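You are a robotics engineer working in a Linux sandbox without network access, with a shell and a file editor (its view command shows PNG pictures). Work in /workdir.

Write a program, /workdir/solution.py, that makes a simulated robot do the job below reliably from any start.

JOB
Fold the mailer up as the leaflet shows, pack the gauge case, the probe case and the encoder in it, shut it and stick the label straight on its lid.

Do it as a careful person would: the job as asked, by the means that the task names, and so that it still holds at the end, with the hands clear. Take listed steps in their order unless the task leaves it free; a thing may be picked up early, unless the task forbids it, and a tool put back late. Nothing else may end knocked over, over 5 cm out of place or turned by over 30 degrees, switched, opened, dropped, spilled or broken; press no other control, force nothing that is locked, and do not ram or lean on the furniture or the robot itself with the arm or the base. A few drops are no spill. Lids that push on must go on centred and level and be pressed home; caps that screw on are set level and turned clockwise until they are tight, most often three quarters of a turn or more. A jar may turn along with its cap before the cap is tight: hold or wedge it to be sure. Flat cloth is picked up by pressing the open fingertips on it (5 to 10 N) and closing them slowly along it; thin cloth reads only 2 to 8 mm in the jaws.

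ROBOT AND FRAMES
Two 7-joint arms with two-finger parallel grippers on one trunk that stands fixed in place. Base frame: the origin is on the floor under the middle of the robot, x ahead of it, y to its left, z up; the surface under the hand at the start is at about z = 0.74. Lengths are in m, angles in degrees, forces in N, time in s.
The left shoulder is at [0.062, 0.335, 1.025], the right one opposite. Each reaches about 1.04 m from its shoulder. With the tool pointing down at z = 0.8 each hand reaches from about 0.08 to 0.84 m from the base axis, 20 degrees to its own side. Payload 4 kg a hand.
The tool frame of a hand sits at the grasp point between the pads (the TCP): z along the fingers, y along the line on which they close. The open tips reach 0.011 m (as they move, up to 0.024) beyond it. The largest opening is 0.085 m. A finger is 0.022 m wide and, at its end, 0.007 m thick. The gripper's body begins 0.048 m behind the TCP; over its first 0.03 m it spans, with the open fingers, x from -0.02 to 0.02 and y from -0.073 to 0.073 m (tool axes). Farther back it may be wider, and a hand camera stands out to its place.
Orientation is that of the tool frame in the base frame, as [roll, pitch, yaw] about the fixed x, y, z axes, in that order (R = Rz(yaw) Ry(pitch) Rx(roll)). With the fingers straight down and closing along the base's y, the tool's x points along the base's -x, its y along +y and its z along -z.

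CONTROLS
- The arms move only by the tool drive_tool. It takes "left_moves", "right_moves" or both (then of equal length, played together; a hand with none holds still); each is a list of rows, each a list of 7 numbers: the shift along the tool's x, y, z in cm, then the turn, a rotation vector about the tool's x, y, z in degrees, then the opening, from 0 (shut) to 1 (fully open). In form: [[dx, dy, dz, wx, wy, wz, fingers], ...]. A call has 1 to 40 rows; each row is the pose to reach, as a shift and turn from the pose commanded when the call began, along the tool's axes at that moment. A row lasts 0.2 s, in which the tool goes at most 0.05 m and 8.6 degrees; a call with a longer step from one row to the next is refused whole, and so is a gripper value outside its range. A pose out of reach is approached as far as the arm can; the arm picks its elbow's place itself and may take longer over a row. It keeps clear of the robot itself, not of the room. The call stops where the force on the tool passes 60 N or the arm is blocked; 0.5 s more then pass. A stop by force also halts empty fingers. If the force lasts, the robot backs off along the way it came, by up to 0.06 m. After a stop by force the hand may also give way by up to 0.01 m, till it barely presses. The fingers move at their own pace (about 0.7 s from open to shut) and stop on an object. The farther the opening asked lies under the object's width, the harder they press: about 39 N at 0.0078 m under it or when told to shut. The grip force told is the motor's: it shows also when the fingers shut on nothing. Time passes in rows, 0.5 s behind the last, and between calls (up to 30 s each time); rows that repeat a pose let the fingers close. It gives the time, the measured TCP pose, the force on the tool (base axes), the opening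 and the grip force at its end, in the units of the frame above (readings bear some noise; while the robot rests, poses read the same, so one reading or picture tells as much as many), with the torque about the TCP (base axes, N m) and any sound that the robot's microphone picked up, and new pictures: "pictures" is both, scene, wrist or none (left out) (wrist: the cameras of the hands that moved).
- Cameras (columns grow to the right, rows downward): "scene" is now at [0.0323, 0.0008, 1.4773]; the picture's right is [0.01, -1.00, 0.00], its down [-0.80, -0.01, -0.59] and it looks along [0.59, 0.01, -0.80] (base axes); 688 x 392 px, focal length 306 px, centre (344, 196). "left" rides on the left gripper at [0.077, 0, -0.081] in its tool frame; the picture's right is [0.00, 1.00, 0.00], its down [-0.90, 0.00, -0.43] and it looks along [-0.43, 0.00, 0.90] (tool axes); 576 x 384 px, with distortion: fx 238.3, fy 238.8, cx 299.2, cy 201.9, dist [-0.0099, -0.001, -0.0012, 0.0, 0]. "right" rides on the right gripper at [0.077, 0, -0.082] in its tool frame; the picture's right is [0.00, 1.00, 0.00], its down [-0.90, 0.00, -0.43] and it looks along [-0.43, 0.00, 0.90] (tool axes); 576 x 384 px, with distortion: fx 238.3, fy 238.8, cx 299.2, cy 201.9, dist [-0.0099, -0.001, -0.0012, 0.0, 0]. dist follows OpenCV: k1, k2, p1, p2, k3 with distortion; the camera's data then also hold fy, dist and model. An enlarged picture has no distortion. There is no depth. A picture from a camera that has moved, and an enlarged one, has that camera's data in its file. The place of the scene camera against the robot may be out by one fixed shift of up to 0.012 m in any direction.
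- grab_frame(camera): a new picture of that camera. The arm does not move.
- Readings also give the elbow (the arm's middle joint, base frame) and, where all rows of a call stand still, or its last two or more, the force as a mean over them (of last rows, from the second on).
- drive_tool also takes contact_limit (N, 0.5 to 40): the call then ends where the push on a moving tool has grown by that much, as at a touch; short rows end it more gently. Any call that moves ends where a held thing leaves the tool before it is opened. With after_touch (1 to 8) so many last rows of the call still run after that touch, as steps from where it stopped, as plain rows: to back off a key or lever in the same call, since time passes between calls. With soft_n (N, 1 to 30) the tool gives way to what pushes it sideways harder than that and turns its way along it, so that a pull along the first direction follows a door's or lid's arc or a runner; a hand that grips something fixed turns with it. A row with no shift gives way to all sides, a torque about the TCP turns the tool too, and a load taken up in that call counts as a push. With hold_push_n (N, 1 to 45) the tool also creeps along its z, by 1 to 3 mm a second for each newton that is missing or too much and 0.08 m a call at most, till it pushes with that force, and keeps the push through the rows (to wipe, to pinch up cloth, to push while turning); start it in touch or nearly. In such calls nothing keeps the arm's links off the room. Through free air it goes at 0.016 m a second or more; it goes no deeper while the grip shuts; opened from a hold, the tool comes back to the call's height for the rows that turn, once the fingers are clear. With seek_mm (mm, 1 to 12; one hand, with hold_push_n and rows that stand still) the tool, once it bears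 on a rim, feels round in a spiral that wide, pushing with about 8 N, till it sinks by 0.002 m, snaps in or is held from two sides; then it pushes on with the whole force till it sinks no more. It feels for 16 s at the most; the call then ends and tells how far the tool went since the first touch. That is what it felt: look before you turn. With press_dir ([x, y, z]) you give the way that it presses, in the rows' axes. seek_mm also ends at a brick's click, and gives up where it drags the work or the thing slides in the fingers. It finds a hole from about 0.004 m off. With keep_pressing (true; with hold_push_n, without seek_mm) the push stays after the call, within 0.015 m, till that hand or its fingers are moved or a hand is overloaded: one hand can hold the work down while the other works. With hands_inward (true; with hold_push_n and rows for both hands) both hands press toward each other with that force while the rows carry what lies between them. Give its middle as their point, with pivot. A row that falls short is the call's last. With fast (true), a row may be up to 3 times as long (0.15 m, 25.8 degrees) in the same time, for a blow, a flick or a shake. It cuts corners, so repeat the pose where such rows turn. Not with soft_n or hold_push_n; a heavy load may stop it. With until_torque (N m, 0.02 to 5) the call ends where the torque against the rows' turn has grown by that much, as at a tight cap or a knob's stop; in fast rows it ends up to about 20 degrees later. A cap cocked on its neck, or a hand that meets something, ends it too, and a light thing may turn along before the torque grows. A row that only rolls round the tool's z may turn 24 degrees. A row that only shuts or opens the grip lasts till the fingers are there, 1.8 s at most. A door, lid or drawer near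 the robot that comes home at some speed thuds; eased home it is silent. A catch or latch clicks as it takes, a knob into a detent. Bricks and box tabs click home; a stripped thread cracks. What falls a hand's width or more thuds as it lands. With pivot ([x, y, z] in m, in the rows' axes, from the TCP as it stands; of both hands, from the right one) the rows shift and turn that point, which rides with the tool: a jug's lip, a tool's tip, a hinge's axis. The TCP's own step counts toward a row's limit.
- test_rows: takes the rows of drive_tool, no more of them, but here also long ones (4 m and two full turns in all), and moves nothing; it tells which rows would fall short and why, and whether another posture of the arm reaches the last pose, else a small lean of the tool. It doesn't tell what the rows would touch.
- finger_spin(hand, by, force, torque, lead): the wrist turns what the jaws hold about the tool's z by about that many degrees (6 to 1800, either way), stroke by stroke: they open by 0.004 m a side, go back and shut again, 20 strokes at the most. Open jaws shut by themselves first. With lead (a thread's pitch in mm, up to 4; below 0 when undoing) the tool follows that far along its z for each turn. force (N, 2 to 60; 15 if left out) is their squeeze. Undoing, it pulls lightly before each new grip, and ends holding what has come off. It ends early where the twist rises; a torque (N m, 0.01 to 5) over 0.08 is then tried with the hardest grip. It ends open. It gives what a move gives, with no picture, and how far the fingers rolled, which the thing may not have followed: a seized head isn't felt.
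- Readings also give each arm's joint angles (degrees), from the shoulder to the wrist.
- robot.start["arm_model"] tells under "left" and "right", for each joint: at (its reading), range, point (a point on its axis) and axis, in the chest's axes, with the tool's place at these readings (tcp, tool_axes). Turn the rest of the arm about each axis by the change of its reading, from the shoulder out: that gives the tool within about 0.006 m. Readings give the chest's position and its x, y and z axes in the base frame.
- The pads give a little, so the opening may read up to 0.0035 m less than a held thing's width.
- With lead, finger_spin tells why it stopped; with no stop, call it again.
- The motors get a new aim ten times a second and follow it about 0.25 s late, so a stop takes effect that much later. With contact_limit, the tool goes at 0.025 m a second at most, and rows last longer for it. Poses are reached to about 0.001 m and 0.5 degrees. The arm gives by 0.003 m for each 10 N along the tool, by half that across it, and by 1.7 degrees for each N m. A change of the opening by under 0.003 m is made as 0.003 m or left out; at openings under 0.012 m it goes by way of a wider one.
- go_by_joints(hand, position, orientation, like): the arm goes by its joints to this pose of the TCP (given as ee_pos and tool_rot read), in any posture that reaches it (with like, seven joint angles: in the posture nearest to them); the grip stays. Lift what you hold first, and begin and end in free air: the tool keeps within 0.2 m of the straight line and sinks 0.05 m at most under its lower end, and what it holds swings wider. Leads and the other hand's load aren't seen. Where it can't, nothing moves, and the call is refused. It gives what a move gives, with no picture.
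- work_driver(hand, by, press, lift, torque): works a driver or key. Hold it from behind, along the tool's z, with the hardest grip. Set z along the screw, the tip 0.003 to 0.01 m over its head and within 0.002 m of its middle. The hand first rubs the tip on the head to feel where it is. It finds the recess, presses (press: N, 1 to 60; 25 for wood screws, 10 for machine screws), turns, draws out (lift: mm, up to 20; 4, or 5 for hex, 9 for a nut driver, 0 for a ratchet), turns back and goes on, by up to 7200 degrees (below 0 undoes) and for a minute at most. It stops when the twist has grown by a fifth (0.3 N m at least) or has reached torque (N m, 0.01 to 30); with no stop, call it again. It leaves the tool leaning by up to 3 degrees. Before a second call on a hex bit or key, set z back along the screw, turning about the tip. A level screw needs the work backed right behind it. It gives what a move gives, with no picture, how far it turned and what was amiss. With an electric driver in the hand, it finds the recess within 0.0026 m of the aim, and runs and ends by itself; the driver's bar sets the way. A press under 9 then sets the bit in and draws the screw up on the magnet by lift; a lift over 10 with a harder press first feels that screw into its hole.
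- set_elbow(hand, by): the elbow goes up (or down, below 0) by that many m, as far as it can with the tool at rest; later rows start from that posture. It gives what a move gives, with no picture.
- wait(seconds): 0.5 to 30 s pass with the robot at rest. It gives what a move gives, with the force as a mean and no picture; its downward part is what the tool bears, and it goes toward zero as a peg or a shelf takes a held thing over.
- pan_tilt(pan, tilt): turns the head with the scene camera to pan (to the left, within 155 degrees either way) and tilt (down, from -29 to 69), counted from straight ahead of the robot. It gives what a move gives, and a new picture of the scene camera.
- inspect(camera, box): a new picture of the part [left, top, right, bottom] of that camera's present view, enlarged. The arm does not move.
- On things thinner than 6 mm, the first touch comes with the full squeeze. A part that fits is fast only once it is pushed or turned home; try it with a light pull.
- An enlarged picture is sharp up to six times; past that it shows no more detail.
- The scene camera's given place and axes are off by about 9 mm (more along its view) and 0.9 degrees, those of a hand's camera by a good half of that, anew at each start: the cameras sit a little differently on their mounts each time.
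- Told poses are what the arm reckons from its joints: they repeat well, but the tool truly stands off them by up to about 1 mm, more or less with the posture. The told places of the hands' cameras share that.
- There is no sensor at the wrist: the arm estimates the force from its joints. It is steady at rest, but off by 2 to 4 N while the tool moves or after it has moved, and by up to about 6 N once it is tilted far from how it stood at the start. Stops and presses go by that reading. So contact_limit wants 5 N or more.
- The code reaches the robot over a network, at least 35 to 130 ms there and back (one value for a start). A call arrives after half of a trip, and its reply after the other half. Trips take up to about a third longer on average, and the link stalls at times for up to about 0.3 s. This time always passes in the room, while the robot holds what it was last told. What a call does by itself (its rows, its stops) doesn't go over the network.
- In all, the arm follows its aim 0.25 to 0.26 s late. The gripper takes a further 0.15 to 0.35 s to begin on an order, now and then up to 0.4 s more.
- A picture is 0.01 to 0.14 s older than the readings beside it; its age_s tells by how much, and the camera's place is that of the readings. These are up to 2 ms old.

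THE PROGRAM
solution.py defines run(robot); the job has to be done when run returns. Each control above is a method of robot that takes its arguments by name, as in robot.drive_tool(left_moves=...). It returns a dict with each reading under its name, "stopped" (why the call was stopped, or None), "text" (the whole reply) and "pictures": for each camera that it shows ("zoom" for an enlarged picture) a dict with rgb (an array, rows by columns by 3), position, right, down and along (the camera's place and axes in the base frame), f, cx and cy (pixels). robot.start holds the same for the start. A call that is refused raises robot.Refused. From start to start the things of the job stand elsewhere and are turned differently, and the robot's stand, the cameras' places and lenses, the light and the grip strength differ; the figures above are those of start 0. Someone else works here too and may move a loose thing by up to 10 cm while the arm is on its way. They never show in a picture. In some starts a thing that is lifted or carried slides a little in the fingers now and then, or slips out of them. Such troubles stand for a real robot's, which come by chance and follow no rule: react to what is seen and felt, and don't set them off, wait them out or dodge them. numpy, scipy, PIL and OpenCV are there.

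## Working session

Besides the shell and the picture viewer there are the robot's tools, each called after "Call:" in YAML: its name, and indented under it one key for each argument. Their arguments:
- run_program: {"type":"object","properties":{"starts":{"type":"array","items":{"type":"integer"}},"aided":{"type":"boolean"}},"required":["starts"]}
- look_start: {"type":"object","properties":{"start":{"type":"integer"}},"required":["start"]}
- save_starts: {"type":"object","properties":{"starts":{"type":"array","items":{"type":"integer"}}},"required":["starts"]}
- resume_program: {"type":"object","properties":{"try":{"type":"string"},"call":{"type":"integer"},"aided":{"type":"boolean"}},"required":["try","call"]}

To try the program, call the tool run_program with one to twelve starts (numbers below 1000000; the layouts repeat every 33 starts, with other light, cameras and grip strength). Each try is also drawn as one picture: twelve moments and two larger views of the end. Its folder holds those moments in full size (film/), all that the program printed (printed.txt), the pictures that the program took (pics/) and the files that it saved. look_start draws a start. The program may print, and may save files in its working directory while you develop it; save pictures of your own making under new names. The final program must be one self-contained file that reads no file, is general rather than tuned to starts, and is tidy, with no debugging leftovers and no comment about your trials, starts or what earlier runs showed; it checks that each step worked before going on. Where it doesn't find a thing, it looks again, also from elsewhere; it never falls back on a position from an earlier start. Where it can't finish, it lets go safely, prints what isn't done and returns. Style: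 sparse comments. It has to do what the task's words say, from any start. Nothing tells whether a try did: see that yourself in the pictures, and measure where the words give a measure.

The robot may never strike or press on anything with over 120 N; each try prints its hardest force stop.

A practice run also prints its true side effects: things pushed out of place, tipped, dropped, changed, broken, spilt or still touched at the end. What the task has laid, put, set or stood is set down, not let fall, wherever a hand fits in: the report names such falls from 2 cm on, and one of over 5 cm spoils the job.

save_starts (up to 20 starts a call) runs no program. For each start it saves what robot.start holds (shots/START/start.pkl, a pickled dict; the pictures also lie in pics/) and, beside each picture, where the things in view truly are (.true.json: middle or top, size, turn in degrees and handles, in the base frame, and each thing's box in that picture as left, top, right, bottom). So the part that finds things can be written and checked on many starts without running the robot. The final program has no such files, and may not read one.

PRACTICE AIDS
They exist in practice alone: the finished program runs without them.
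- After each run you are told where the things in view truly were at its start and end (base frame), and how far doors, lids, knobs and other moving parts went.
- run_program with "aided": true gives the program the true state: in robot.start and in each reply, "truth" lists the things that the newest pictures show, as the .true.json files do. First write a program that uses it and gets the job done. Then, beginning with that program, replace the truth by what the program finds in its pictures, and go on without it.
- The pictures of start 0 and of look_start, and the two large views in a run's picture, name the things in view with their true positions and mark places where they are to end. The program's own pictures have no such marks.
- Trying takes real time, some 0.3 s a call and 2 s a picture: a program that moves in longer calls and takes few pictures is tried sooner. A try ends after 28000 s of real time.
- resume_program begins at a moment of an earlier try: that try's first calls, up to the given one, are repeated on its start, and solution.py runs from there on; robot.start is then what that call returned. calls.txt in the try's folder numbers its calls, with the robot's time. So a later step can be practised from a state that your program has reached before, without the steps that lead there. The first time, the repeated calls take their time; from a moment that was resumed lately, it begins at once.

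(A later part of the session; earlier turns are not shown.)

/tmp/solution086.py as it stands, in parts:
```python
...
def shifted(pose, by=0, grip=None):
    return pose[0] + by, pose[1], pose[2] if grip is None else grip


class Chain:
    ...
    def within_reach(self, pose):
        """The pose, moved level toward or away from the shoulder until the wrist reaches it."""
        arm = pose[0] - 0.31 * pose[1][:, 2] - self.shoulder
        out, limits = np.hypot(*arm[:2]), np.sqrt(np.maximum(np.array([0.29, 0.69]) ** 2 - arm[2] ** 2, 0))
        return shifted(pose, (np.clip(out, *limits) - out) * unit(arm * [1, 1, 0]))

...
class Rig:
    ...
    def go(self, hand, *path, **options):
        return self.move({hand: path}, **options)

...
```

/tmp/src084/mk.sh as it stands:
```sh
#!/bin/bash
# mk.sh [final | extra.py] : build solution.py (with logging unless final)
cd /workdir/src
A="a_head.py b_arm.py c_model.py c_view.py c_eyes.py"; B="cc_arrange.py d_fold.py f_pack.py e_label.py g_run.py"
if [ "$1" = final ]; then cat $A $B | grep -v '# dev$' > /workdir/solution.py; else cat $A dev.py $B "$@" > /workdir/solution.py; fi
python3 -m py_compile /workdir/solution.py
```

Call:
resume_program:
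  try: "086_start248"
  call: 157

```text
start 248: the program ran to its end; ended at 321 s after 0 calls; force stops 1, the hardest at 60 N; side effects: pk mailer back is still touched; picture: runs/089_start248/film.png
truly, at the start (base frame, m): mailer middle [0.566, -0.121, 0.741], turned 30.0 degrees; gauge case middle [0.705, 0.353, 0.748], turned -38.0 degrees; mailer inside top [0.564, -0.117, 0.743], turned 30.0 degrees; probe case middle [0.532, 0.289, 0.748], turned -167.0 degrees; encoder middle [0.753, 0.115, 0.748], turned -154.0 degrees; label middle [0.511, -0.48, 0.815], turned -125.0 degrees; mailer tuck flap middle [0.412, 0.143, 0.741], turned to -0.0 degrees (shut 90.0, open 0.0); mailer right lid wing middle [0.57, 0.121, 0.741], turned to 0.0 degrees (shut 90.0, open 0.0); mailer left outer wall middle [0.44, -0.194, 0.741], turned to 0.0 degrees (shut 90.0, open 0.0); mailer left back ear middle [0.397, -0.1, 0.741], turned to 0.0 degrees (shut 90.0, open 0.0); mailer left wall top middle [0.404, -0.215, 0.741], turned to 0.0 degrees (shut 90.0, open 0.0); mailer left inner wall middle [0.369, -0.235, 0.741], turned to 0.0 degrees (shut 90.0, open 0.0); mailer lid middle [0.462, 0.057, 0.741], turned to 0.0 degrees (shut 90.0, open 0.0); mailer left front ear middle [0.501, -0.278, 0.741], turned to -0.0 degrees (shut 90.0, open 0.0); mailer back wall middle [0.513, -0.031, 0.741], turned to -0.0 degrees (shut 90.0, open 0.0); mailer left lid wing middle [0.353, -0.005, 0.741], turned to 0.0 degrees (shut 90.0, open 0.0)
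truly, at the end (base frame, m): mailer middle [0.452, 0.035, 0.742], turned -88.0 degrees; gauge case middle [0.711, 0.381, 0.748], turned -38.0 degrees; mailer inside top [0.456, 0.036, 0.743], turned -88.0 degrees; probe case middle [0.561, 0.376, 0.748], turned -167.0 degrees; encoder middle [0.421, 0.402, 0.748], turned -150.0 degrees; label middle [0.511, -0.48, 0.815], turned -125.0 degrees; mailer back wall middle [0.557, 0.039, 0.741], turned to -0.0 degrees (shut 90.0, open 0.0); mailer lid middle [0.659, 0.042, 0.742], turned to 0.1 degrees (shut 90.0, open 0.0); mailer front wall middle [0.357, 0.032, 0.765], turned to 38.8 degrees (shut 90.0, open 0.0); mailer right back ear middle [0.56, -0.096, 0.742], turned to 0.1 degrees (shut 90.0, open 0.0); mailer right lid wing middle [0.664, -0.083, 0.742], turned to 0.7 degrees (shut 90.0, open 0.0); mailer left back ear middle [0.551, 0.174, 0.742], turned to 0.3 degrees (shut 90.0, open 0.0); mailer right front ear middle [0.362, -0.103, 0.764], turned to 0.1 degrees (shut 90.0, open 0.0); mailer right outer wall middle [0.457, -0.11, 0.742], turned to 0.3 degrees (shut 90.0, open 0.0); mailer left lid wing middle [0.655, 0.168, 0.742], turned to 0.5 degrees (shut 90.0, open 0.0); mailer left outer wall middle [0.448, 0.181, 0.742], turned to 0.3 degrees (shut 90.0, open 0.0)
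truly, parts that move: mailer tuck flap turns from 90 (shut) to 0 (open) degrees: -0 at the start, -0 to 0.2 on the way, 0.2 at the end; mailer right lid wing turns from 90 (shut) to 0 (open) degrees: 0 at the start, 0 to 0.7 on the way, 0.7 at the end; mailer left outer wall turns from 90 (shut) to 0 (open) degrees: 0 at the start, 0 to 0.3 on the way, 0.3 at the end; mailer left back ear turns from 90 (shut) to 0 (open) degrees: 0 at the start, 0 to 0.3 on the way, 0.3 at the end; mailer left wall top turns from 90 (shut) to 0 (open) degrees: 0 at the start, 0 to 0.3 on the way, 0.3 at the end; mailer left inner wall turns from 90 (shut) to 0 (open) degrees: 0 at the start, 0 to 0 on the way, -0 at the end; mailer lid turns from 90 (shut) to 0 (open) degrees: 0 at the start, 0 to 0.1 on the way, 0.1 at the end; mailer left front ear turns from 90 (shut) to 0 (open) degrees: -0 at the start, -0 to 0.1 on the way, 0.1 at the end
None 2.90 times; it has an f, cx and cy of its own
```

Call:
resume_program:
  try: "086_start248"
  call: 170

```text
start 248: the program ran to its end; ended at 354 s after 0 calls; force stops 0; side effects: none; picture: runs/090_start248/film.png
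truly, at the start (base frame, m): mailer middle [0.566, -0.121, 0.741], turned 30.0 degrees; gauge case middle [0.705, 0.353, 0.748], turned -38.0 degrees; mailer inside top [0.564, -0.117, 0.743], turned 30.0 degrees; probe case middle [0.532, 0.289, 0.748], turned -167.0 degrees; encoder middle [0.753, 0.115, 0.748], turned -154.0 degrees; label middle [0.511, -0.48, 0.815], turned -125.0 degrees; mailer tuck flap middle [0.412, 0.143, 0.741], turned to -0.0 degrees (shut 90.0, open 0.0); mailer right lid wing middle [0.57, 0.121, 0.741], turned to 0.0 degrees (shut 90.0, open 0.0); mailer left outer wall middle [0.44, -0.194, 0.741], turned to 0.0 degrees (shut 90.0, open 0.0); mailer left back ear middle [0.397, -0.1, 0.741], turned to 0.0 degrees (shut 90.0, open 0.0); mailer left wall top middle [0.404, -0.215, 0.741], turned to 0.0 degrees (shut 90.0, open 0.0); mailer left inner wall middle [0.369, -0.235, 0.741], turned to 0.0 degrees (shut 90.0, open 0.0); mailer lid middle [0.462, 0.057, 0.741], turned to 0.0 degrees (shut 90.0, open 0.0); mailer left front ear middle [0.501, -0.278, 0.741], turned to -0.0 degrees (shut 90.0, open 0.0); mailer back wall middle [0.513, -0.031, 0.741], turned to -0.0 degrees (shut 90.0, open 0.0); mailer left lid wing middle [0.353, -0.005, 0.741], turned to 0.0 degrees (shut 90.0, open 0.0)
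truly, at the end (base frame, m): mailer middle [0.469, 0.036, 0.772], turned -88.0 degrees; gauge case middle [0.711, 0.381, 0.748], turned -38.0 degrees; mailer inside top [0.474, 0.036, 0.771], turned -88.0 degrees; probe case middle [0.561, 0.376, 0.748], turned -167.0 degrees; encoder middle [0.421, 0.402, 0.748], turned -150.0 degrees; label middle [0.511, -0.48, 0.815], turned -125.0 degrees; mailer right front ear middle [0.399, -0.101, 0.835], turned to 0.1 degrees (shut 90.0, open 0.0); mailer front wall middle [0.395, 0.034, 0.836], turned to 38.8 degrees (shut 90.0, open 0.0); mailer left wall top middle [0.464, 0.223, 0.772], turned to 0.3 degrees (shut 90.0, open 0.0); mailer right outer wall middle [0.473, -0.11, 0.772], turned to 0.1 degrees (shut 90.0, open 0.0); mailer left inner wall middle [0.464, 0.263, 0.772], turned to -0.0 degrees (shut 90.0, open 0.0); mailer right wall top middle [0.474, -0.151, 0.772], turned to 0.3 degrees (shut 90.0, open 0.0); mailer left outer wall middle [0.466, 0.182, 0.772], turned to 0.0 degrees (shut 90.0, open 0.0); mailer left back ear middle [0.561, 0.174, 0.742], turned to 0.0 degrees (shut 90.0, open 0.0); mailer right inner wall middle [0.476, -0.191, 0.772], turned to 0.0 degrees (shut 90.0, open 0.0); mailer left front ear middle [0.391, 0.169, 0.835], turned to 0.1 degrees (shut 90.0, open 0.0)
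truly, parts that move: mailer tuck flap turns from 90 (shut) to 0 (open) degrees: -0 at the start, -0 to -0 on the way, -0 at the end; mailer right lid wing turns from 90 (shut) to 0 (open) degrees: 0 at the start, 0 to 0.7 on the way, 0.7 at the end; mailer left outer wall turns from 90 (shut) to 0 (open) degrees: 0 at the start, 0 to 1.8 on the way, 0 at the end; mailer left back ear turns from 90 (shut) to 0 (open) degrees: 0 at the start, 0 to 0.3 on the way, 0 at the end; mailer left wall top turns from 90 (shut) to 0 (open) degrees: 0 at the start, 0 to 0.3 on the way, 0.3 at the end; mailer left inner wall turns from 90 (shut) to 0 (open) degrees: 0 at the start, 0 to 0 on the way, -0 at the end; mailer lid turns from 90 (shut) to 0 (open) degrees: 0 at the start, 0 to 0.3 on the way, 0.3 at the end; mailer left front ear turns from 90 (shut) to 0 (open) degrees: -0 at the start, -0 to 0.1 on the way, 0.1 at the end
None 2.84 times; it has an f, cx and cy of its own
```

```bash
cd /workdir; sed -n '30,190p' runs/086_start248/calls.txt | awk '{printf "%s:%s:%s ", $1,$2,substr($4,1,2)}'; echo; cat src/cc_arrange.py
```

```text
30:51.3:dr 31:57.2:in 32:57.4:in 33:57.6:in 34:58.5:in 35:63.1:dr 36:64.5:dr 37:65.3:dr 38:67.4:dr 39:69.0:dr 40:71.5:dr 41:71.5:in 42:72.3:in 43:76.0:dr 44:80.4:go 45:83.1:dr 46:84.5:dr 47:85.2:dr 48:86.0:dr 49:91.7:dr 50:93.5:dr 51:95.8:dr 52:95.8:in 53:96.7:in 54:98.9:dr 55:114.4:go 56:116.6:dr 57:117.9:dr 58:118.7:dr 59:120.2:dr 60:121.8:dr 61:124.1:dr 62:124.2:in 63:125.1:in 64:127.5:dr 65:141.9:go 66:144.5:dr 67:145.9:dr 68:146.6:dr 69:147.4:dr 70:148.8:dr 71:150.3:dr 72:153.4:dr 73:153.5:in 74:154.4:in 75:159.7:dr 76:161.8:dr 77:164.6:go 78:166.9:dr 79:168.3:dr 80:169.1:dr 81:169.8:dr 82:170.8:dr 83:171.6:dr 84:177.3:dr 85:179.1:dr 86:182.4:dr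 87:185.6:dr 88:185.7:in 89:186.4:in 90:189.9:dr 91:193.2:dr 92:194.5:dr 93:195.3:dr 94:196.0:dr 95:197.0:dr 96:197.8:dr 97:201.9:dr 98:203.7:dr 99:207.1:dr 100:210.7:dr 101:210.8:in 102:211.6:in 103:215.4:dr 104:218.2:dr 105:222.0:go 106:224.4:dr 107:225.9:dr 108:226.9:dr 109:227.6:dr 110:228.7:dr 111:229.4:dr 112:233.6:dr 113:235.4:dr 114:238.9:dr 115:242.5:dr 116:242.6:in 117:243.4:in 118:246.6:dr 119:250.3:go 120:253.1:dr 121:256.5:dr 122:257.9:dr 123:258.6:dr 124:259.4:dr 125:260.3:dr 126:261.1:dr 127:265.3:dr 128:267.0:dr 129:269.8:dr 130:272.9:dr 131:273.0:in 132:273.7:in 133:276.9:dr 134:280.3:dr 135:282.4:dr 136:283.1:dr 137:283.9:dr 138:284.7:dr 139:285.4:dr 140:288.0:dr 141:289.9:dr 142:292.7:dr 143:295.7:dr 144:295.8:in 145:296.6:in 146:300.8:dr 147:302.5:dr 148:303.7:dr 149:304.7:dr 150:305.4:dr 151:305.5:in 152:312.7:dr 153:314.1:dr 154:315.2:dr 155:319.2:dr 156:320.8:dr 157:320.8:in 158:325.2:dr 159:332.2:go 160:335.7:dr 161:339.1:dr 162:342.8:dr 163:345.0:dr 164:346.2:dr 165:347.2:dr 166:349.4:dr 167:351.9:dr 168:353.7:dr 169:355.5:dr 170:355.6:in 171:359.3:dr 172:365.2:go 173:367.8:dr 174:370.1:dr 175:371.3:dr 176:372.3:dr 177:372.3:in 178:375.3:dr 179:381.5:go 180:383.9:dr 181:389.6:dr 182:394.8:dr 183:395.7:dr 184:396.7:dr 185:397.7:dr 186:404.2:dr 187:405.4:dr 188:406.7:dr 189:406.8:in 190:408.7:dr 


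class Arranger:
    """Slides things out of the way, and the flat blank to where both hands can work on it."""

    CELL, CORNER, SHAPE = 0.005, np.array([0.25, -0.60]), (140, 260)
    ROOM_LEFT = [(0, -150), (-315, -150), (-315, 50), (-270, 80), (-270, 600), (0, 600)]
    ROOM_RIGHT = [(0, -110), (360, -110), (360, 65), (325, 65), (325, 160), (200, 160), (200, 280), (0, 280)]
    FEEDER = [(-60, -50), (60, -50), (60, 92), (-60, 92)]

    def __init__(self, rig, eyes):
        self.rig, self.eyes = rig, eyes
        self.cells = self.CORNER + self.CELL * np.moveaxis(np.indices(self.SHAPE), 0, -1)

    def cover(self, outlines):
        mask = np.zeros(self.SHAPE, np.uint8)
        for outline in outlines:
            cv2.fillPoly(mask, [np.round((outline[:, :2] - self.CORNER)[:, ::-1] / self.CELL).astype(np.int32)], 1)
        return mask

    def barred(self, outlines, thing, place, margin):
        """Where the thing's middle cannot be without coming this near to the outlines."""
        shape = thing.outline(Frame(*self.cells[20, 20], place.yaw), margin)
        return cv2.dilate(self.cover(outlines), self.cover([shape])[:41, :41]) > 0

    def workplace(self, label):
        """The blank's place: clear of the feeder, with its front wall over the table's edge."""
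        feeder = self.cover([label.point(self.FEEDER)])

        def drawback(place):
            x, y, _ = place.origin
            left, right = (np.hypot(*(place.origin - chain.shoulder)[:2]) for chain in self.rig.chain.values())
            return ((self.cover([place.point(self.ROOM_RIGHT)]) & feeder).sum() / 500 + abs(x - 0.49) + abs(y - 0.035)
                    + 20 * max(0, 0.42 - x, 0.45 - left, right - 0.584))

        places = [Frame(self.eyes.edge + x, y, -90) for x in np.linspace(0.055, 0.12, 14) for y in np.linspace(0.01, 0.09, 17)]
        return min(places, key=drawback)

    def way_out(self, thing, places, solid, needed, farthest=0.82, apart=12):
        """The cost and the course of a slide to a place that is within easy reach and outside the needed room."""
        place = places[thing]
        others = [other.outline(places[other]) for other in places if other is not thing]
        x, y = self.cells[..., 0], self.cells[..., 1]
        leftmost = max(0.415, *(spot.origin[1] for spot in places.values()))
        off = (x < self.eyes.edge + 0.045) | (x > max(self.eyes.edge + 0.46, place.origin[0] + 0.01)) | (y > leftmost + 0.005)

        def near(outlines, margin):
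            return self.barred(outlines, thing, place, margin)

        price = 1.0 + 10 * near(solid + others, 14) + 300 * (near(solid + others, 2) | off)
        taken = near(solid + needed, 10) | near(others, apart) | off | (x > farthest) | (y < 0.1)
        cost = np.where(taken, 1e5, 30 * near(others, 35) + 300 * np.maximum(self.cells - (0.66, 0.46), 0).sum(-1))
        cross = cv2.getStructuringElement(cv2.MORPH_CROSS, (3, 3))
        for _ in range(120):
            cost = np.minimum(cost, np.minimum(cv2.erode(cost, cross) + price, cv2.erode(cost, None) + 1.41 * price))
        course = [tuple(np.round((place.origin[:2] - self.CORNER) / self.CELL).astype(int))]
        while True:
            row, column = course[-1]
            lowest = min(((row + i, column + j) for i in (0, -1, 1) for j in (0, -1, 1)), key=lambda cell: cost[cell])
            if lowest == course[-1]:
                return cost[course[0]], [place.origin[:2], *(self.cells[cell] for cell in course[:0:-3][::-1])]
            course.append(lowest)

    def slide(self, course):
        """Move a thing along the table with a fingertip on its top."""
        rig, chain = self.rig, self.rig.chain['left']
        yaw = heading(course[0] - chain.shoulder[:2]) - 90
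        camera = X if max(course[0][1], course[-1][1]) > 0.33 else -X

        def leaning(tilt):
            path = [Frame(*spot, yaw).tip((0, 0, Thing.HEIGHT + 4 * abs(sin(tilt))), lean(0, -tilt, camera)) for spot in course]
            return [shifted(path[0], -0.05 * path[0][1][:, 2]), *path]

        above, *path = chain.easiest(map(leaning, (10, -10, 25, 35, 45)))
        rig.approach('left', [above, *path], 0.88)
        rig.go('left', path[0], step=0.015)
        depth = rig.press('left', 9, 0.007)
        rig.go('left', *(shifted(pose, depth) for pose in path), dwell=1)
        rig.go('left', shifted(path[-1], 0.004 * Z), chain.within_reach(shifted(path[-1], 0.06 * Z)), step=0.015)

    def clear(self, box, goal):
        """Slide one thing out of the way of the blank and the hands; returns whether it did."""
        places = self.eyes.things(THINGS)
        solid = [box.point(panel) for panel in BLANK.outlines()]
        swept = [box.toward(goal, part).point(panel) for panel in BLANK.outlines() for part in np.linspace(0, 1, 13)]
        needed = [goal.point(self.ROOM_LEFT), *swept]
        room = self.cover(needed)
        hindering = [thing for thing in THINGS if (room & self.cover([thing.outline(places[thing], 2)])).any()]
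        ways = [self.way_out(thing, places, solid, needed) for thing in hindering]
        TRACE(self.rig, 'left', [(round(c), np.round(w[0], 3).tolist(), np.round(w[-1], 3).tolist()) for c, w in ways])  # dev
        for most in (500, 2500):
            courses = [course for cost, course in ways if cost < most]
            if courses:
                self.slide(max(courses, key=lambda course: course[-1][1]))
                return True
        return False

    def drag(self, box, goal):
        """Slide the blank toward its goal under a fingertip of each hand."""
        rig, swing = self.rig, wrap(goal.yaw - box.yaw)
        part = 1 / np.ceil(abs(swing) / 62 + 1e-6)
        far = max(np.linalg.norm(box.local(goal.origin)), 2.5 * abs(swing))
        way = [box.toward(goal, t) for t in np.linspace(0, part * (1.1 + 3 / far), 9)]
        pairs = [((-140, 0), (140, 0)), ((0, 200), (0, -30))]
        spots = max(pairs + [pair[::-1] for pair in pairs], key=lambda pair: unit(np.subtract(*way[4].point(pair)))[1])
        paths = {}
        for (side, hand), spot in zip(HAND.items(), spots):
            frames = [Frame(*step.point(spot)[:2], wrap(step.yaw - way[4].yaw) - 90) for step in way]
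            leaning = [[frame.tip((0, 0, 4 + 11 * sin(tilt)), lean(10 * side, -tilt, Y)) for frame in frames]
                       for tilt in (0, 15, 30, 40)]
            above, *paths[hand] = rig.chain[hand].easiest([shifted(path[0], 0.05 * Z), *path] for path in leaning)
            rig.approach(hand, [above, *paths[hand], rig.raised(hand, paths[hand][-1], 0.95)], 0.88)
        rig.move({hand: path[:1] for hand, path in paths.items()}, step=0.015)
        depth = {hand: rig.press(hand, 11, 0.010) for hand in paths}
        pressed = {hand: [shifted(pose, depth[hand]) for pose in path] for hand, path in paths.items()}
        rig.move(pressed, step=0.015, swing=4, dwell=1)
        rig.move({hand: [shifted(path[-1], lift * Z) for lift in (0.004, 0.05)] for hand, path in paths.items()}, step=0.012)

    def prepare(self):
        goal = self.workplace(self.eyes.label())
        for _ in range(14):
            self.rig.stand_clear()
            box = self.eyes.blank()
            if self.clear(box, goal):
                continue
            if box.near(goal, 7, 2):
                return
            self.drag(box, goal)
        raise Failed('the blank could not be brought into place')
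```

Call:
resume_program:
  try: "086_start248"
  call: 73

```text
start 248: the program ran to its end; ended at 154 s after 0 calls; force stops 1, the hardest at 60 N; side effects: none; picture: runs/091_start248/film.png
truly, at the start (base frame, m): mailer middle [0.566, -0.121, 0.741], turned 30.0 degrees; gauge case middle [0.705, 0.353, 0.748], turned -38.0 degrees; mailer inside top [0.564, -0.117, 0.743], turned 30.0 degrees; probe case middle [0.532, 0.289, 0.748], turned -167.0 degrees; encoder middle [0.753, 0.115, 0.748], turned -154.0 degrees; label middle [0.511, -0.48, 0.815], turned -125.0 degrees; mailer tuck flap middle [0.412, 0.143, 0.741], turned to -0.0 degrees (shut 90.0, open 0.0); mailer right lid wing middle [0.57, 0.121, 0.741], turned to 0.0 degrees (shut 90.0, open 0.0); mailer left outer wall middle [0.44, -0.194, 0.741], turned to 0.0 degrees (shut 90.0, open 0.0); mailer left back ear middle [0.397, -0.1, 0.741], turned to 0.0 degrees (shut 90.0, open 0.0); mailer left wall top middle [0.404, -0.215, 0.741], turned to 0.0 degrees (shut 90.0, open 0.0); mailer left inner wall middle [0.369, -0.235, 0.741], turned to 0.0 degrees (shut 90.0, open 0.0); mailer lid middle [0.462, 0.057, 0.741], turned to 0.0 degrees (shut 90.0, open 0.0); mailer left front ear middle [0.501, -0.278, 0.741], turned to -0.0 degrees (shut 90.0, open 0.0); mailer back wall middle [0.513, -0.031, 0.741], turned to -0.0 degrees (shut 90.0, open 0.0); mailer left lid wing middle [0.353, -0.005, 0.741], turned to 0.0 degrees (shut 90.0, open 0.0)
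truly, at the end (base frame, m): mailer middle [0.566, -0.121, 0.741], turned 30.0 degrees; gauge case middle [0.711, 0.381, 0.748], turned -38.0 degrees; mailer inside top [0.564, -0.117, 0.743], turned 30.0 degrees; probe case middle [0.561, 0.376, 0.748], turned -167.0 degrees; encoder middle [0.421, 0.402, 0.748], turned -150.0 degrees; label middle [0.511, -0.48, 0.815], turned -125.0 degrees; label feeder middle [0.538, -0.499, 0.777], turned -125.0 degrees; mailer left front ear middle [0.501, -0.278, 0.741], turned to -0.0 degrees (shut 90.0, open 0.0); mailer left inner wall middle [0.369, -0.235, 0.741], turned to 0.0 degrees (shut 90.0, open 0.0); mailer left wall top middle [0.404, -0.215, 0.741], turned to 0.0 degrees (shut 90.0, open 0.0); mailer left outer wall middle [0.44, -0.194, 0.741], turned to 0.0 degrees (shut 90.0, open 0.0); mailer tuck flap middle [0.412, 0.143, 0.741], turned to -0.0 degrees (shut 90.0, open 0.0); mailer front wall middle [0.618, -0.211, 0.741], turned to 0.0 degrees (shut 90.0, open 0.0); mailer left back ear middle [0.397, -0.1, 0.741], turned to 0.0 degrees (shut 90.0, open 0.0)
truly, parts that move: mailer tuck flap turns from 90 (shut) to 0 (open) degrees: -0 at the start, -0 to -0 on the way, -0 at the end; mailer right lid wing turns from 90 (shut) to 0 (open) degrees: 0 at the start, 0 to 0 on the way, 0 at the end; mailer left outer wall turns from 90 (shut) to 0 (open) degrees: 0 at the start, 0 to 0 on the way, 0 at the end; mailer left back ear turns from 90 (shut) to 0 (open) degrees: 0 at the start, 0 to 0 on the way, 0 at the end; mailer left wall top turns from 90 (shut) to 0 (open) degrees: 0 at the start, 0 to 0 on the way, 0 at the end; mailer left inner wall turns from 90 (shut) to 0 (open) degrees: 0 at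 the start, 0 to 0 on the way, 0 at the end; mailer lid turns from 90 (shut) to 0 (open) degrees: 0 at the start, 0 to 0 on the way, 0 at the end; mailer left front ear turns from 90 (shut) to 0 (open) degrees: -0 at the start, -0 to -0 on the way, -0 at the end
None 2.14 times; it has an f, cx and cy of its own
```

Call:
resume_program:
  try: "086_start248"
  call: 116

```text
start 248: the program ran to its end; ended at 243 s after 0 calls; force stops 0; side effects: none; picture: runs/092_start248/film.png
truly, at the start (base frame, m): mailer middle [0.566, -0.121, 0.741], turned 30.0 degrees; gauge case middle [0.705, 0.353, 0.748], turned -38.0 degrees; mailer inside top [0.564, -0.117, 0.743], turned 30.0 degrees; probe case middle [0.532, 0.289, 0.748], turned -167.0 degrees; encoder middle [0.753, 0.115, 0.748], turned -154.0 degrees; label middle [0.511, -0.48, 0.815], turned -125.0 degrees; mailer tuck flap middle [0.412, 0.143, 0.741], turned to -0.0 degrees (shut 90.0, open 0.0); mailer right lid wing middle [0.57, 0.121, 0.741], turned to 0.0 degrees (shut 90.0, open 0.0); mailer left outer wall middle [0.44, -0.194, 0.741], turned to 0.0 degrees (shut 90.0, open 0.0); mailer left back ear middle [0.397, -0.1, 0.741], turned to 0.0 degrees (shut 90.0, open 0.0); mailer left wall top middle [0.404, -0.215, 0.741], turned to 0.0 degrees (shut 90.0, open 0.0); mailer left inner wall middle [0.369, -0.235, 0.741], turned to 0.0 degrees (shut 90.0, open 0.0); mailer lid middle [0.462, 0.057, 0.741], turned to 0.0 degrees (shut 90.0, open 0.0); mailer left front ear middle [0.501, -0.278, 0.741], turned to -0.0 degrees (shut 90.0, open 0.0); mailer back wall middle [0.513, -0.031, 0.741], turned to -0.0 degrees (shut 90.0, open 0.0); mailer left lid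 wing middle [0.353, -0.005, 0.741], turned to 0.0 degrees (shut 90.0, open 0.0)
truly, at the end (base frame, m): mailer middle [0.495, -0.023, 0.742], turned -42.0 degrees; gauge case middle [0.711, 0.381, 0.748], turned -38.0 degrees; mailer inside top [0.497, -0.02, 0.743], turned -42.0 degrees; probe case middle [0.561, 0.376, 0.748], turned -167.0 degrees; encoder middle [0.421, 0.402, 0.748], turned -150.0 degrees; label middle [0.511, -0.48, 0.815], turned -125.0 degrees; label feeder middle [0.538, -0.499, 0.777], turned -125.0 degrees; mailer left lid wing middle [0.539, 0.215, 0.742], turned to 0.5 degrees (shut 90.0, open 0.0); mailer right front ear middle [0.527, -0.19, 0.742], turned to 0.0 degrees (shut 90.0, open 0.0); mailer left back ear middle [0.462, 0.143, 0.742], turned to 0.3 degrees (shut 90.0, open 0.0); mailer left inner wall middle [0.325, 0.128, 0.742], turned to -0.0 degrees (shut 90.0, open 0.0); mailer front wall middle [0.426, -0.101, 0.742], turned to 0.2 degrees (shut 90.0, open 0.0); mailer left wall top middle [0.355, 0.101, 0.742], turned to -0.0 degrees (shut 90.0, open 0.0)
truly, parts that move: mailer tuck flap turns from 90 (shut) to 0 (open) degrees: -0 at the start, -0 to 0.2 on the way, 0.2 at the end; mailer right lid wing turns from 90 (shut) to 0 (open) degrees: 0 at the start, 0 to 0.7 on the way, 0.7 at the end; mailer left outer wall turns from 90 (shut) to 0 (open) degrees: 0 at the start, 0 to 0.1 on the way, 0 at the end; mailer left back ear turns from 90 (shut) to 0 (open) degrees: 0 at the start, 0 to 0.3 on the way, 0.3 at the end; mailer left wall top turns from 90 (shut) to 0 (open) degrees: 0 at the start, 0 to 0 on the way, -0 at the end; mailer left inner wall turns from 90 (shut) to 0 (open) degrees: 0 at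 the start, 0 to 0 on the way, -0 at the end; mailer lid turns from 90 (shut) to 0 (open) degrees: 0 at the start, 0 to 0 on the way, 0 at the end; mailer left front ear turns from 90 (shut) to 0 (open) degrees: -0 at the start, -0 to -0 on the way, 0 at the end
None 2.14 times; it has an f, cx and cy of its own
```

```bash
cd /workdir; sed -n '1,32p' runs/086_start248/calls.txt | awk '{printf "%s:%s:%s ", $1,$2,substr($4,1,2)}'; echo;  sed -n '1,75p' runs/082_start214/calls.txt | awk '{printf "%s:%s:%s ", $1,$2,substr($4,1,2)}'
```

```text
1:1.1:pa 2:3.2:se 3:6.7:dr 4:10.1:dr 5:10.2:in 6:11.1:in 7:14.6:dr 8:14.6:gr 9:14.8:in 10:17.3:dr 11:23.2:go 12:26.3:dr 13:26.4:gr 14:26.5:in 15:29.9:dr 16:32.6:go 17:34.9:dr 18:35.0:gr 19:35.1:in 20:37.9:dr 21:41.3:dr 22:41.4:gr 23:41.5:in 24:45.0:dr 25:45.1:gr 26:45.2:in 27:48.7:dr 28:48.7:gr 29:48.9:in 30:51.3:dr 31:57.2:in 32:57.4:in 
1:1.1:pa 2:4.6:dr 3:8.1:dr 4:8.2:in 5:9.0:in 6:12.5:dr 7:12.6:gr 8:12.8:in 9:15.3:dr 10:21.0:go 11:24.0:dr 12:24.1:gr 13:24.3:in 14:27.9:dr 15:30.5:go 16:33.1:dr 17:33.2:gr 18:33.3:in 19:36.5:dr 20:40.0:dr 21:40.1:gr 22:40.3:in 23:44.0:dr 24:44.1:gr 25:44.2:in 26:47.8:dr 27:47.9:gr 28:48.0:in 29:50.3:dr 30:55.2:in 31:55.4:in 32:55.6:in 33:56.4:in 34:60.0:dr 35:67.1:go 36:70.0:dr 37:71.3:dr 38:72.2:dr 39:72.9:dr 40:73.7:dr 41:78.4:dr 42:80.0:dr 43:83.0:dr 44:83.0:in 45:83.9:in 46:86.9:dr 47:88.3:dr 48:89.1:dr 49:89.9:dr 50:91.4:dr 51:95.0:dr 52:97.2:dr 53:97.3:in 54:98.2:in 55:101.2:dr 56:105.6:go 57:108.0:dr 58:109.4:dr 59:110.2:dr 60:110.9:dr 61:113.9:dr 62:115.5:dr 63:117.8:dr 64:117.9:in 65:118.5:in 66:122.2:dr 67:123.6:dr 68:124.3:dr 69:125.2:dr 70:129.3:dr 71:131.0:dr 72:134.4:dr 73:134.5:in 74:135.3:in 75:137.9:dr 
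```

Call:
resume_program:
  try: "086_start248"
  call: 41

```text
start 248: the program ran to its end; ended at 72 s after 0 calls; force stops 0; side effects: none; picture: runs/093_start248/film.png
truly, at the start (base frame, m): mailer middle [0.566, -0.121, 0.741], turned 30.0 degrees; gauge case middle [0.705, 0.353, 0.748], turned -38.0 degrees; mailer inside top [0.564, -0.117, 0.743], turned 30.0 degrees; probe case middle [0.532, 0.289, 0.748], turned -167.0 degrees; encoder middle [0.753, 0.115, 0.748], turned -154.0 degrees; label middle [0.511, -0.48, 0.815], turned -125.0 degrees; mailer tuck flap middle [0.412, 0.143, 0.741], turned to -0.0 degrees (shut 90.0, open 0.0); mailer right lid wing middle [0.57, 0.121, 0.741], turned to 0.0 degrees (shut 90.0, open 0.0); mailer left outer wall middle [0.44, -0.194, 0.741], turned to 0.0 degrees (shut 90.0, open 0.0); mailer left back ear middle [0.397, -0.1, 0.741], turned to 0.0 degrees (shut 90.0, open 0.0); mailer left wall top middle [0.404, -0.215, 0.741], turned to 0.0 degrees (shut 90.0, open 0.0); mailer left inner wall middle [0.369, -0.235, 0.741], turned to 0.0 degrees (shut 90.0, open 0.0); mailer lid middle [0.462, 0.057, 0.741], turned to 0.0 degrees (shut 90.0, open 0.0); mailer left front ear middle [0.501, -0.278, 0.741], turned to -0.0 degrees (shut 90.0, open 0.0); mailer back wall middle [0.513, -0.031, 0.741], turned to -0.0 degrees (shut 90.0, open 0.0); mailer left lid wing middle [0.353, -0.005, 0.741], turned to 0.0 degrees (shut 90.0, open 0.0)
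truly, at the end (base frame, m): mailer middle [0.566, -0.121, 0.741], turned 30.0 degrees; gauge case middle [0.705, 0.353, 0.748], turned -38.0 degrees; mailer inside top [0.564, -0.117, 0.743], turned 30.0 degrees; probe case middle [0.561, 0.376, 0.748], turned -167.0 degrees; encoder middle [0.753, 0.115, 0.748], turned -154.0 degrees; label middle [0.511, -0.48, 0.815], turned -125.0 degrees; label feeder middle [0.538, -0.499, 0.777], turned -125.0 degrees; mailer left front ear middle [0.501, -0.278, 0.741], turned to -0.0 degrees (shut 90.0, open 0.0); mailer left inner wall middle [0.369, -0.235, 0.741], turned to 0.0 degrees (shut 90.0, open 0.0); mailer left wall top middle [0.404, -0.215, 0.741], turned to 0.0 degrees (shut 90.0, open 0.0); mailer left outer wall middle [0.44, -0.194, 0.741], turned to 0.0 degrees (shut 90.0, open 0.0); mailer tuck flap middle [0.412, 0.143, 0.741], turned to -0.0 degrees (shut 90.0, open 0.0); mailer front wall middle [0.618, -0.211, 0.741], turned to 0.0 degrees (shut 90.0, open 0.0); mailer left back ear middle [0.397, -0.1, 0.741], turned to 0.0 degrees (shut 90.0, open 0.0)
truly, parts that move: mailer tuck flap turns from 90 (shut) to 0 (open) degrees: -0 at the start, -0 to -0 on the way, -0 at the end; mailer right lid wing turns from 90 (shut) to 0 (open) degrees: 0 at the start, 0 to 0 on the way, 0 at the end; mailer left outer wall turns from 90 (shut) to 0 (open) degrees: 0 at the start, 0 to 0 on the way, 0 at the end; mailer left back ear turns from 90 (shut) to 0 (open) degrees: 0 at the start, 0 to 0 on the way, 0 at the end; mailer left wall top turns from 90 (shut) to 0 (open) degrees: 0 at the start, 0 to 0 on the way, 0 at the end; mailer left inner wall turns from 90 (shut) to 0 (open) degrees: 0 at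 the start, 0 to 0 on the way, 0 at the end; mailer lid turns from 90 (shut) to 0 (open) degrees: 0 at the start, 0 to 0 on the way, 0 at the end; mailer left front ear turns from 90 (shut) to 0 (open) degrees: -0 at the start, -0 to -0 on the way, -0 at the end
None 2.14 times; it has an f, cx and cy of its own
```

Call:
resume_program:
  try: "086_start248"
  call: 49

```text
start 248: the program ran to its end; ended at 92 s after 0 calls; force stops 1, the hardest at 60 N; side effects: pk encoder is still touched; picture: runs/094_start248/film.png
truly, at the start (base frame, m): mailer middle [0.566, -0.121, 0.741], turned 30.0 degrees; gauge case middle [0.705, 0.353, 0.748], turned -38.0 degrees; mailer inside top [0.564, -0.117, 0.743], turned 30.0 degrees; probe case middle [0.532, 0.289, 0.748], turned -167.0 degrees; encoder middle [0.753, 0.115, 0.748], turned -154.0 degrees; label middle [0.511, -0.48, 0.815], turned -125.0 degrees; mailer tuck flap middle [0.412, 0.143, 0.741], turned to -0.0 degrees (shut 90.0, open 0.0); mailer right lid wing middle [0.57, 0.121, 0.741], turned to 0.0 degrees (shut 90.0, open 0.0); mailer left outer wall middle [0.44, -0.194, 0.741], turned to 0.0 degrees (shut 90.0, open 0.0); mailer left back ear middle [0.397, -0.1, 0.741], turned to 0.0 degrees (shut 90.0, open 0.0); mailer left wall top middle [0.404, -0.215, 0.741], turned to 0.0 degrees (shut 90.0, open 0.0); mailer left inner wall middle [0.369, -0.235, 0.741], turned to 0.0 degrees (shut 90.0, open 0.0); mailer lid middle [0.462, 0.057, 0.741], turned to 0.0 degrees (shut 90.0, open 0.0); mailer left front ear middle [0.501, -0.278, 0.741], turned to -0.0 degrees (shut 90.0, open 0.0); mailer back wall middle [0.513, -0.031, 0.741], turned to -0.0 degrees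 (shut 90.0, open 0.0); mailer left lid wing middle [0.353, -0.005, 0.741], turned to 0.0 degrees (shut 90.0, open 0.0)
truly, at the end (base frame, m): mailer middle [0.566, -0.121, 0.741], turned 30.0 degrees; gauge case middle [0.705, 0.353, 0.748], turned -38.0 degrees; mailer inside top [0.564, -0.117, 0.743], turned 30.0 degrees; probe case middle [0.561, 0.376, 0.748], turned -167.0 degrees; encoder middle [0.444, 0.364, 0.748], turned -150.0 degrees; label middle [0.511, -0.48, 0.815], turned -125.0 degrees; mailer tuck flap middle [0.412, 0.143, 0.741], turned to -0.0 degrees (shut 90.0, open 0.0); mailer right lid wing middle [0.57, 0.121, 0.741], turned to 0.0 degrees (shut 90.0, open 0.0); mailer lid middle [0.462, 0.057, 0.741], turned to 0.0 degrees (shut 90.0, open 0.0); label feeder middle [0.538, -0.499, 0.777], turned -125.0 degrees; mailer left front ear middle [0.501, -0.278, 0.741], turned to -0.0 degrees (shut 90.0, open 0.0); mailer left inner wall middle [0.369, -0.235, 0.741], turned to 0.0 degrees (shut 90.0, open 0.0); mailer left wall top middle [0.404, -0.215, 0.741], turned to 0.0 degrees (shut 90.0, open 0.0); mailer left lid wing middle [0.353, -0.005, 0.741], turned to 0.0 degrees (shut 90.0, open 0.0); mailer left outer wall middle [0.44, -0.194, 0.741], turned to 0.0 degrees (shut 90.0, open 0.0); mailer right back ear middle [0.631, 0.036, 0.741], turned to 0.0 degrees (shut 90.0, open 0.0)
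truly, parts that move: mailer tuck flap turns from 90 (shut) to 0 (open) degrees: -0 at the start, -0 to -0 on the way, -0 at the end; mailer right lid wing turns from 90 (shut) to 0 (open) degrees: 0 at the start, 0 to 0 on the way, 0 at the end; mailer left outer wall turns from 90 (shut) to 0 (open) degrees: 0 at the start, 0 to 0 on the way, 0 at the end; mailer left back ear turns from 90 (shut) to 0 (open) degrees: 0 at the start, 0 to 0 on the way, 0 at the end; mailer left wall top turns from 90 (shut) to 0 (open) degrees: 0 at the start, 0 to 0 on the way, 0 at the end; mailer left inner wall turns from 90 (shut) to 0 (open) degrees: 0 at the start, 0 to 0 on the way, 0 at the end; mailer lid turns from 90 (shut) to 0 (open) degrees: 0 at the start, 0 to 0 on the way, 0 at the end; mailer left front ear turns from 90 (shut) to 0 (open) degrees: -0 at the start, -0 to -0 on the way, -0 at the end
stopped in row 26 (left hand): the force on the tool passed its limit at 60 N (the readings are from after the stop); the commanded pose is now the measured one time: 91.7
left_ee_pos: [0.4151, 0.3784, 0.7802]
left_tool_rot: [-169.4, -0.4, -107.5]
left_wrist_force: [-1.4, 0.1, 2.8]
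left_moment: [0.14, -0.41, -0.09]
left_finger_gap: 0.0
left_grip_force: 15.9
left_joint angles: [-16.5, 31.3, -4.7, 131.8, -21.9, 8.5, 141.5]
left_elbow: [0.2681, 0.3969, 1.385]
right_ee_pos: [0.4198, -0.3599, 1.0999]
right_tool_rot: [-180.0, 0.0, 0.2]
right_wrist_force: [2.4, -1.1, -0.5]
right_moment: [0.2, 0.33, 0.13]
right_finger_gap: 0.0851
right_grip_force: 0.0
right_joint angles: [4.7, 6.4, 11.1, 89.8, -1.3, 83.9, 6.6]
right_elbow: [0.1091, -0.3311, 1.4426]
left joint
```

```bash
cd /workdir/src; python3 - <<'E'
import sys; sys.path.insert(0,'/tmp'); from sub import sub
sub('cc_arrange.py','''        rig.go('left', *(shifted(pose, depth) for pose in path), dwell=1)
        rig.go('left', shifted(path[-1], 0.004 * Z), chain.within_reach(shifted(path[-1], 0.06 * Z)), step=0.015)
''','''        rig.go('left', *(shifted(pose, depth) for pose in path), dwell=1, contact_limit=20)
        end = shifted(rig.aimed['left'], -depth)
        rig.go('left', shifted(end, 0.004 * Z), chain.within_reach(shifted(end, 0.06 * Z)), step=0.015)
''')
E
./mk.sh final; cd ..; diff solution.py /tmp/solution086.py; cp solution.py /tmp/solution095.py; cat src/e_label.py src/g_run.py | grep -v '# dev$'
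```

```text
981,983c981,982
<         rig.go('left', *(shifted(pose, depth) for pose in path), dwell=1, contact_limit=20)
<         end = shifted(rig.aimed['left'], -depth)
<         rig.go('left', shifted(end, 0.004 * Z), chain.within_reach(shifted(end, 0.06 * Z)), step=0.015)
---
>         rig.go('left', *(shifted(pose, depth) for pose in path), dwell=1)
>         rig.go('left', shifted(path[-1], 0.004 * Z), chain.within_reach(shifted(path[-1], 0.06 * Z)), step=0.015)


class Labeller:
    """Peels the label off its feeder by the front right corner and sticks it on the lid."""

    THIRD = 100 / 3
    ON_FEEDER, ON_LID = 75 * Z, 76 * Z

    def __init__(self, rig, eyes):
        self.rig, self.eyes = rig, eyes
        self.skew, self.camera, self.laying_bend = 0, 1, 45

    @property
    def goal(self):
        """The label's place on the lid, as the leaflet shows it."""
        return self.eyes.box.moved(20, 0, 0)

    def pinch(self, frame, middle, bend, roll=0, gap=0.0, back=0, clear=0):
        """The pose that holds the corner bent up, its fold line placed as for a label with this middle."""
        along = np.array([-sin(self.skew), cos(self.skew), 0])
        tip = np.array([5.5 + 11 * cos(self.skew), -10.5 - 11 * sin(self.skew), gap / 2 - clear]) - back * along
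        R = turn(Y, -roll) @ turn(X, -bend)
        return frame.tip(middle + (X - Y) * self.THIRD / 2 + R @ tip, R @ aim(along, self.camera * np.cross(along, Z)), gap)

    def peeling(self, label, bend):
        wide = min(85, 9 + (23 * sin(bend) + 6) / cos(bend))

        def scoop(risen, **options):
            lag = np.array([0, cos(bend) - cos(risen), sin(risen) - sin(bend)]) * self.THIRD
            return self.pinch(label, self.ON_FEEDER + lag, bend, gap=wide, **options)

        entry = [scoop(0, back=60, clear=7), scoop(0, clear=7)]
        take = [*(scoop(risen) for risen in np.linspace(0, bend, 6)),
                *(self.pinch(label, self.ON_FEEDER, bend, gap=gap) for gap in np.arange(0, wide - 4, 8)[::-1])]
        peel = [self.pinch(label, self.ON_FEEDER + (0, y, z), bend, roll) for y, z, roll in
                ((0, 1, 10), (0, 3, 20), (1, 12, 20), (5, 30, 15), (5, 60, 5), (0, 110, 0))]
        return entry, take, peel

    def sink(self, place, slope, above=0, **options):
        """The pose in which the label slopes down to the lid, with its far edge where it is to stay."""
        middle = self.ON_LID + 2 * self.THIRD * np.array([0, 1 - cos(slope), sin(slope)]) + above * Z
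        return self.pinch(place, middle, self.laying_bend, **options)

    def laying(self):
        return [self.sink(self.goal, 45, 30), self.sink(self.goal, 45), self.sink(self.goal, 0)]

    def transfer(self, lifted):
        return [lifted, *(self.rig.raised('right', pose, 0.97) for pose in (lifted, self.sink(self.goal, 45)))]

    def choose_grip(self, label):
        """Settle how to hold the corner; returns its bend and the way on to the lid, if one posture serves for both."""
        chain, options = self.rig.chain['right'], []
        for self.skew, self.camera in ((0, 1), (0, -1), (30, 1), (30, -1)):
            for self.laying_bend in (45, 52, 60):
                laying = chain.best(self.laying())[0]
                if laying < 1.5:
                    break
            for bend in (45, 58, 70):
                entry, take, peel = self.peeling(label, bend)
                taking, onward = [*entry, take[-1], peel[1], peel[-1]], self.transfer(peel[-1]) + self.laying()
                awkward, grip = (bend - 45) / 15 + self.skew / 30, (self.skew, self.camera, self.laying_bend)
                options += [(chain.best(taking + onward)[0] + awkward, grip, bend, onward),
                            (max(chain.best(taking)[0], laying) + awkward + 3, grip, bend, [])]
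        _, (self.skew, self.camera, self.laying_bend), bend, onward = min(options, key=lambda option: option[0])
        return bend, onward

    def peel(self, label):
        rig = self.rig
        bend, onward = self.choose_grip(label)
        entry, take, peel = self.peeling(label, bend)
        rig.approach('right', entry + take + peel + onward, 0.92)
        if rig.go('right', entry[1], step=0.015, contact_limit=14):
            return rig.go('right', entry[0])
        rig.go('right', *take[:6], step=0.005)
        rig.go('right', *take[6:], dwell=4)
        rig.go('right', *peel, step=0.008, swing=4)

    def lay(self):
        """Lower the label onto the lid and true it up; returns the place that the hand works to, or None if it came empty."""
        rig, eyes = self.rig, self.eyes
        eyes.track()
        place = self.goal
        rig.approach('right', self.laying(), 0.97)
        rig.go('right', self.sink(place, 45, 5), *(self.sink(place, slope) for slope in (45, 36, 27, 18)), step=0.006)
        seen = eyes.label_on_lid(self.goal, 18)
        if seen is None:
            return None
        for _ in range(3):
            if seen is None or seen.near(self.goal, 2.5, 1):
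                break
            place = self.goal.moved(*seen.local(place.origin)[:2], wrap(place.yaw - seen.yaw))
            rig.go('right', self.sink(place, 18), step=0.003, swing=2)
            seen = eyes.label_on_lid(self.goal, 18)
        rig.go('right', self.sink(place, 9), self.sink(place, 1), step=0.006)
        return place

    def rub_down(self, spots):
        rig, axes = self.rig, lean(-22, 0, -X)
        for x, y in spots:
            touch = self.goal.tip(self.ON_LID + (self.THIRD * x + 10, self.THIRD * y, 4), axes)
            rig.go('left', shifted(rig.aimed['left'], 0.018 * Z), shifted(touch, 0.012 * Z), touch, step=0.012)
            rig.press('left', 10, 0.014)

    def stick(self, place):
        rig = self.rig
        self.rub_down([(0, 1), (-1, 1), (-1, 0), (-1, -1), (0, 0)])
        rig.go('right', *(self.sink(place, 1, gap=gap) for gap in (6, 12, 18)), dwell=3)
        rig.go('right', self.sink(place, 1, gap=18, back=35), step=0.005)
        aside = shifted(self.sink(place, 1, gap=18, back=60), place.axes @ (0.15, 0, 0.06))
        rig.go('right', rig.chain['right'].within_reach(aside))
        self.rub_down([(1, 1), (1, 0), (0, -1), (1, -1)])
        rig.go('left', shifted(rig.aimed['left'], 0.02 * Z), step=0.008)
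        rig.stand_clear()
        self.eyes.track()
        seen = self.eyes.label_on_lid(self.goal)
        rig.stand_clear()
        if seen is None or not seen.near(self.goal, 15, 5):
            raise Failed('the label does not lie straight in its place')

    def apply(self):
        for _ in range(4):
            self.peel(self.eyes.label_closely())
            if place := self.lay():
                return self.stick(place)
            self.rig.stand_clear()
        raise Failed('the label could not be peeled off')


def let_go(rig):
    """Set down whatever is held, and take the hands away."""
    for hand in HAND.values():
        rig.ease(hand)
        if rig.gap(hand) > 20 and rig.state[hand + '_grip_force'] > 10:
            rig.go(hand, shifted(rig.aimed[hand], (TABLE + 0.02 - rig.aimed[hand][0][2]) * Z), step=0.01, contact_limit=8)
        rig.grip(hand, min(1.0, (rig.gap(hand) + 15) / 85), 4)
        rig.go(hand, shifted(rig.aimed[hand], -0.1 * rig.aimed[hand][1][:, 2]), step=0.01, contact_limit=15)
    rig.stand_clear()


def run(robot):
    rig = Rig(robot)
    eyes = Eyes(rig)
    arranger, folder, labeller = Arranger(rig, eyes), Folder(rig, eyes), Labeller(rig, eyes)
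    steps = [('lay the blank ready', (rig.draw_elbow_in, rig.stand_clear, eyes.calibrate, arranger.prepare)),
             ('fold the mailer', (folder.fold_tray, folder.fold_lid)),
             ('pack the three things', (Packer(rig, eyes, arranger).pack,)),
             ('shut the lid', (folder.shut,)),
             ('stick the label on', (labeller.apply,))]
    for number, (_, parts) in enumerate(steps):
        try:
            for part in parts:
                part()
        except Exception as trouble:
            print(f'Stopped: {trouble}. Not done: {", ".join(name for name, _ in steps[number:])}.')
            with suppress(Failed, robot.Refused):
                let_go(rig)
            return
    print('The mailer is folded, packed, shut and labelled.')
```

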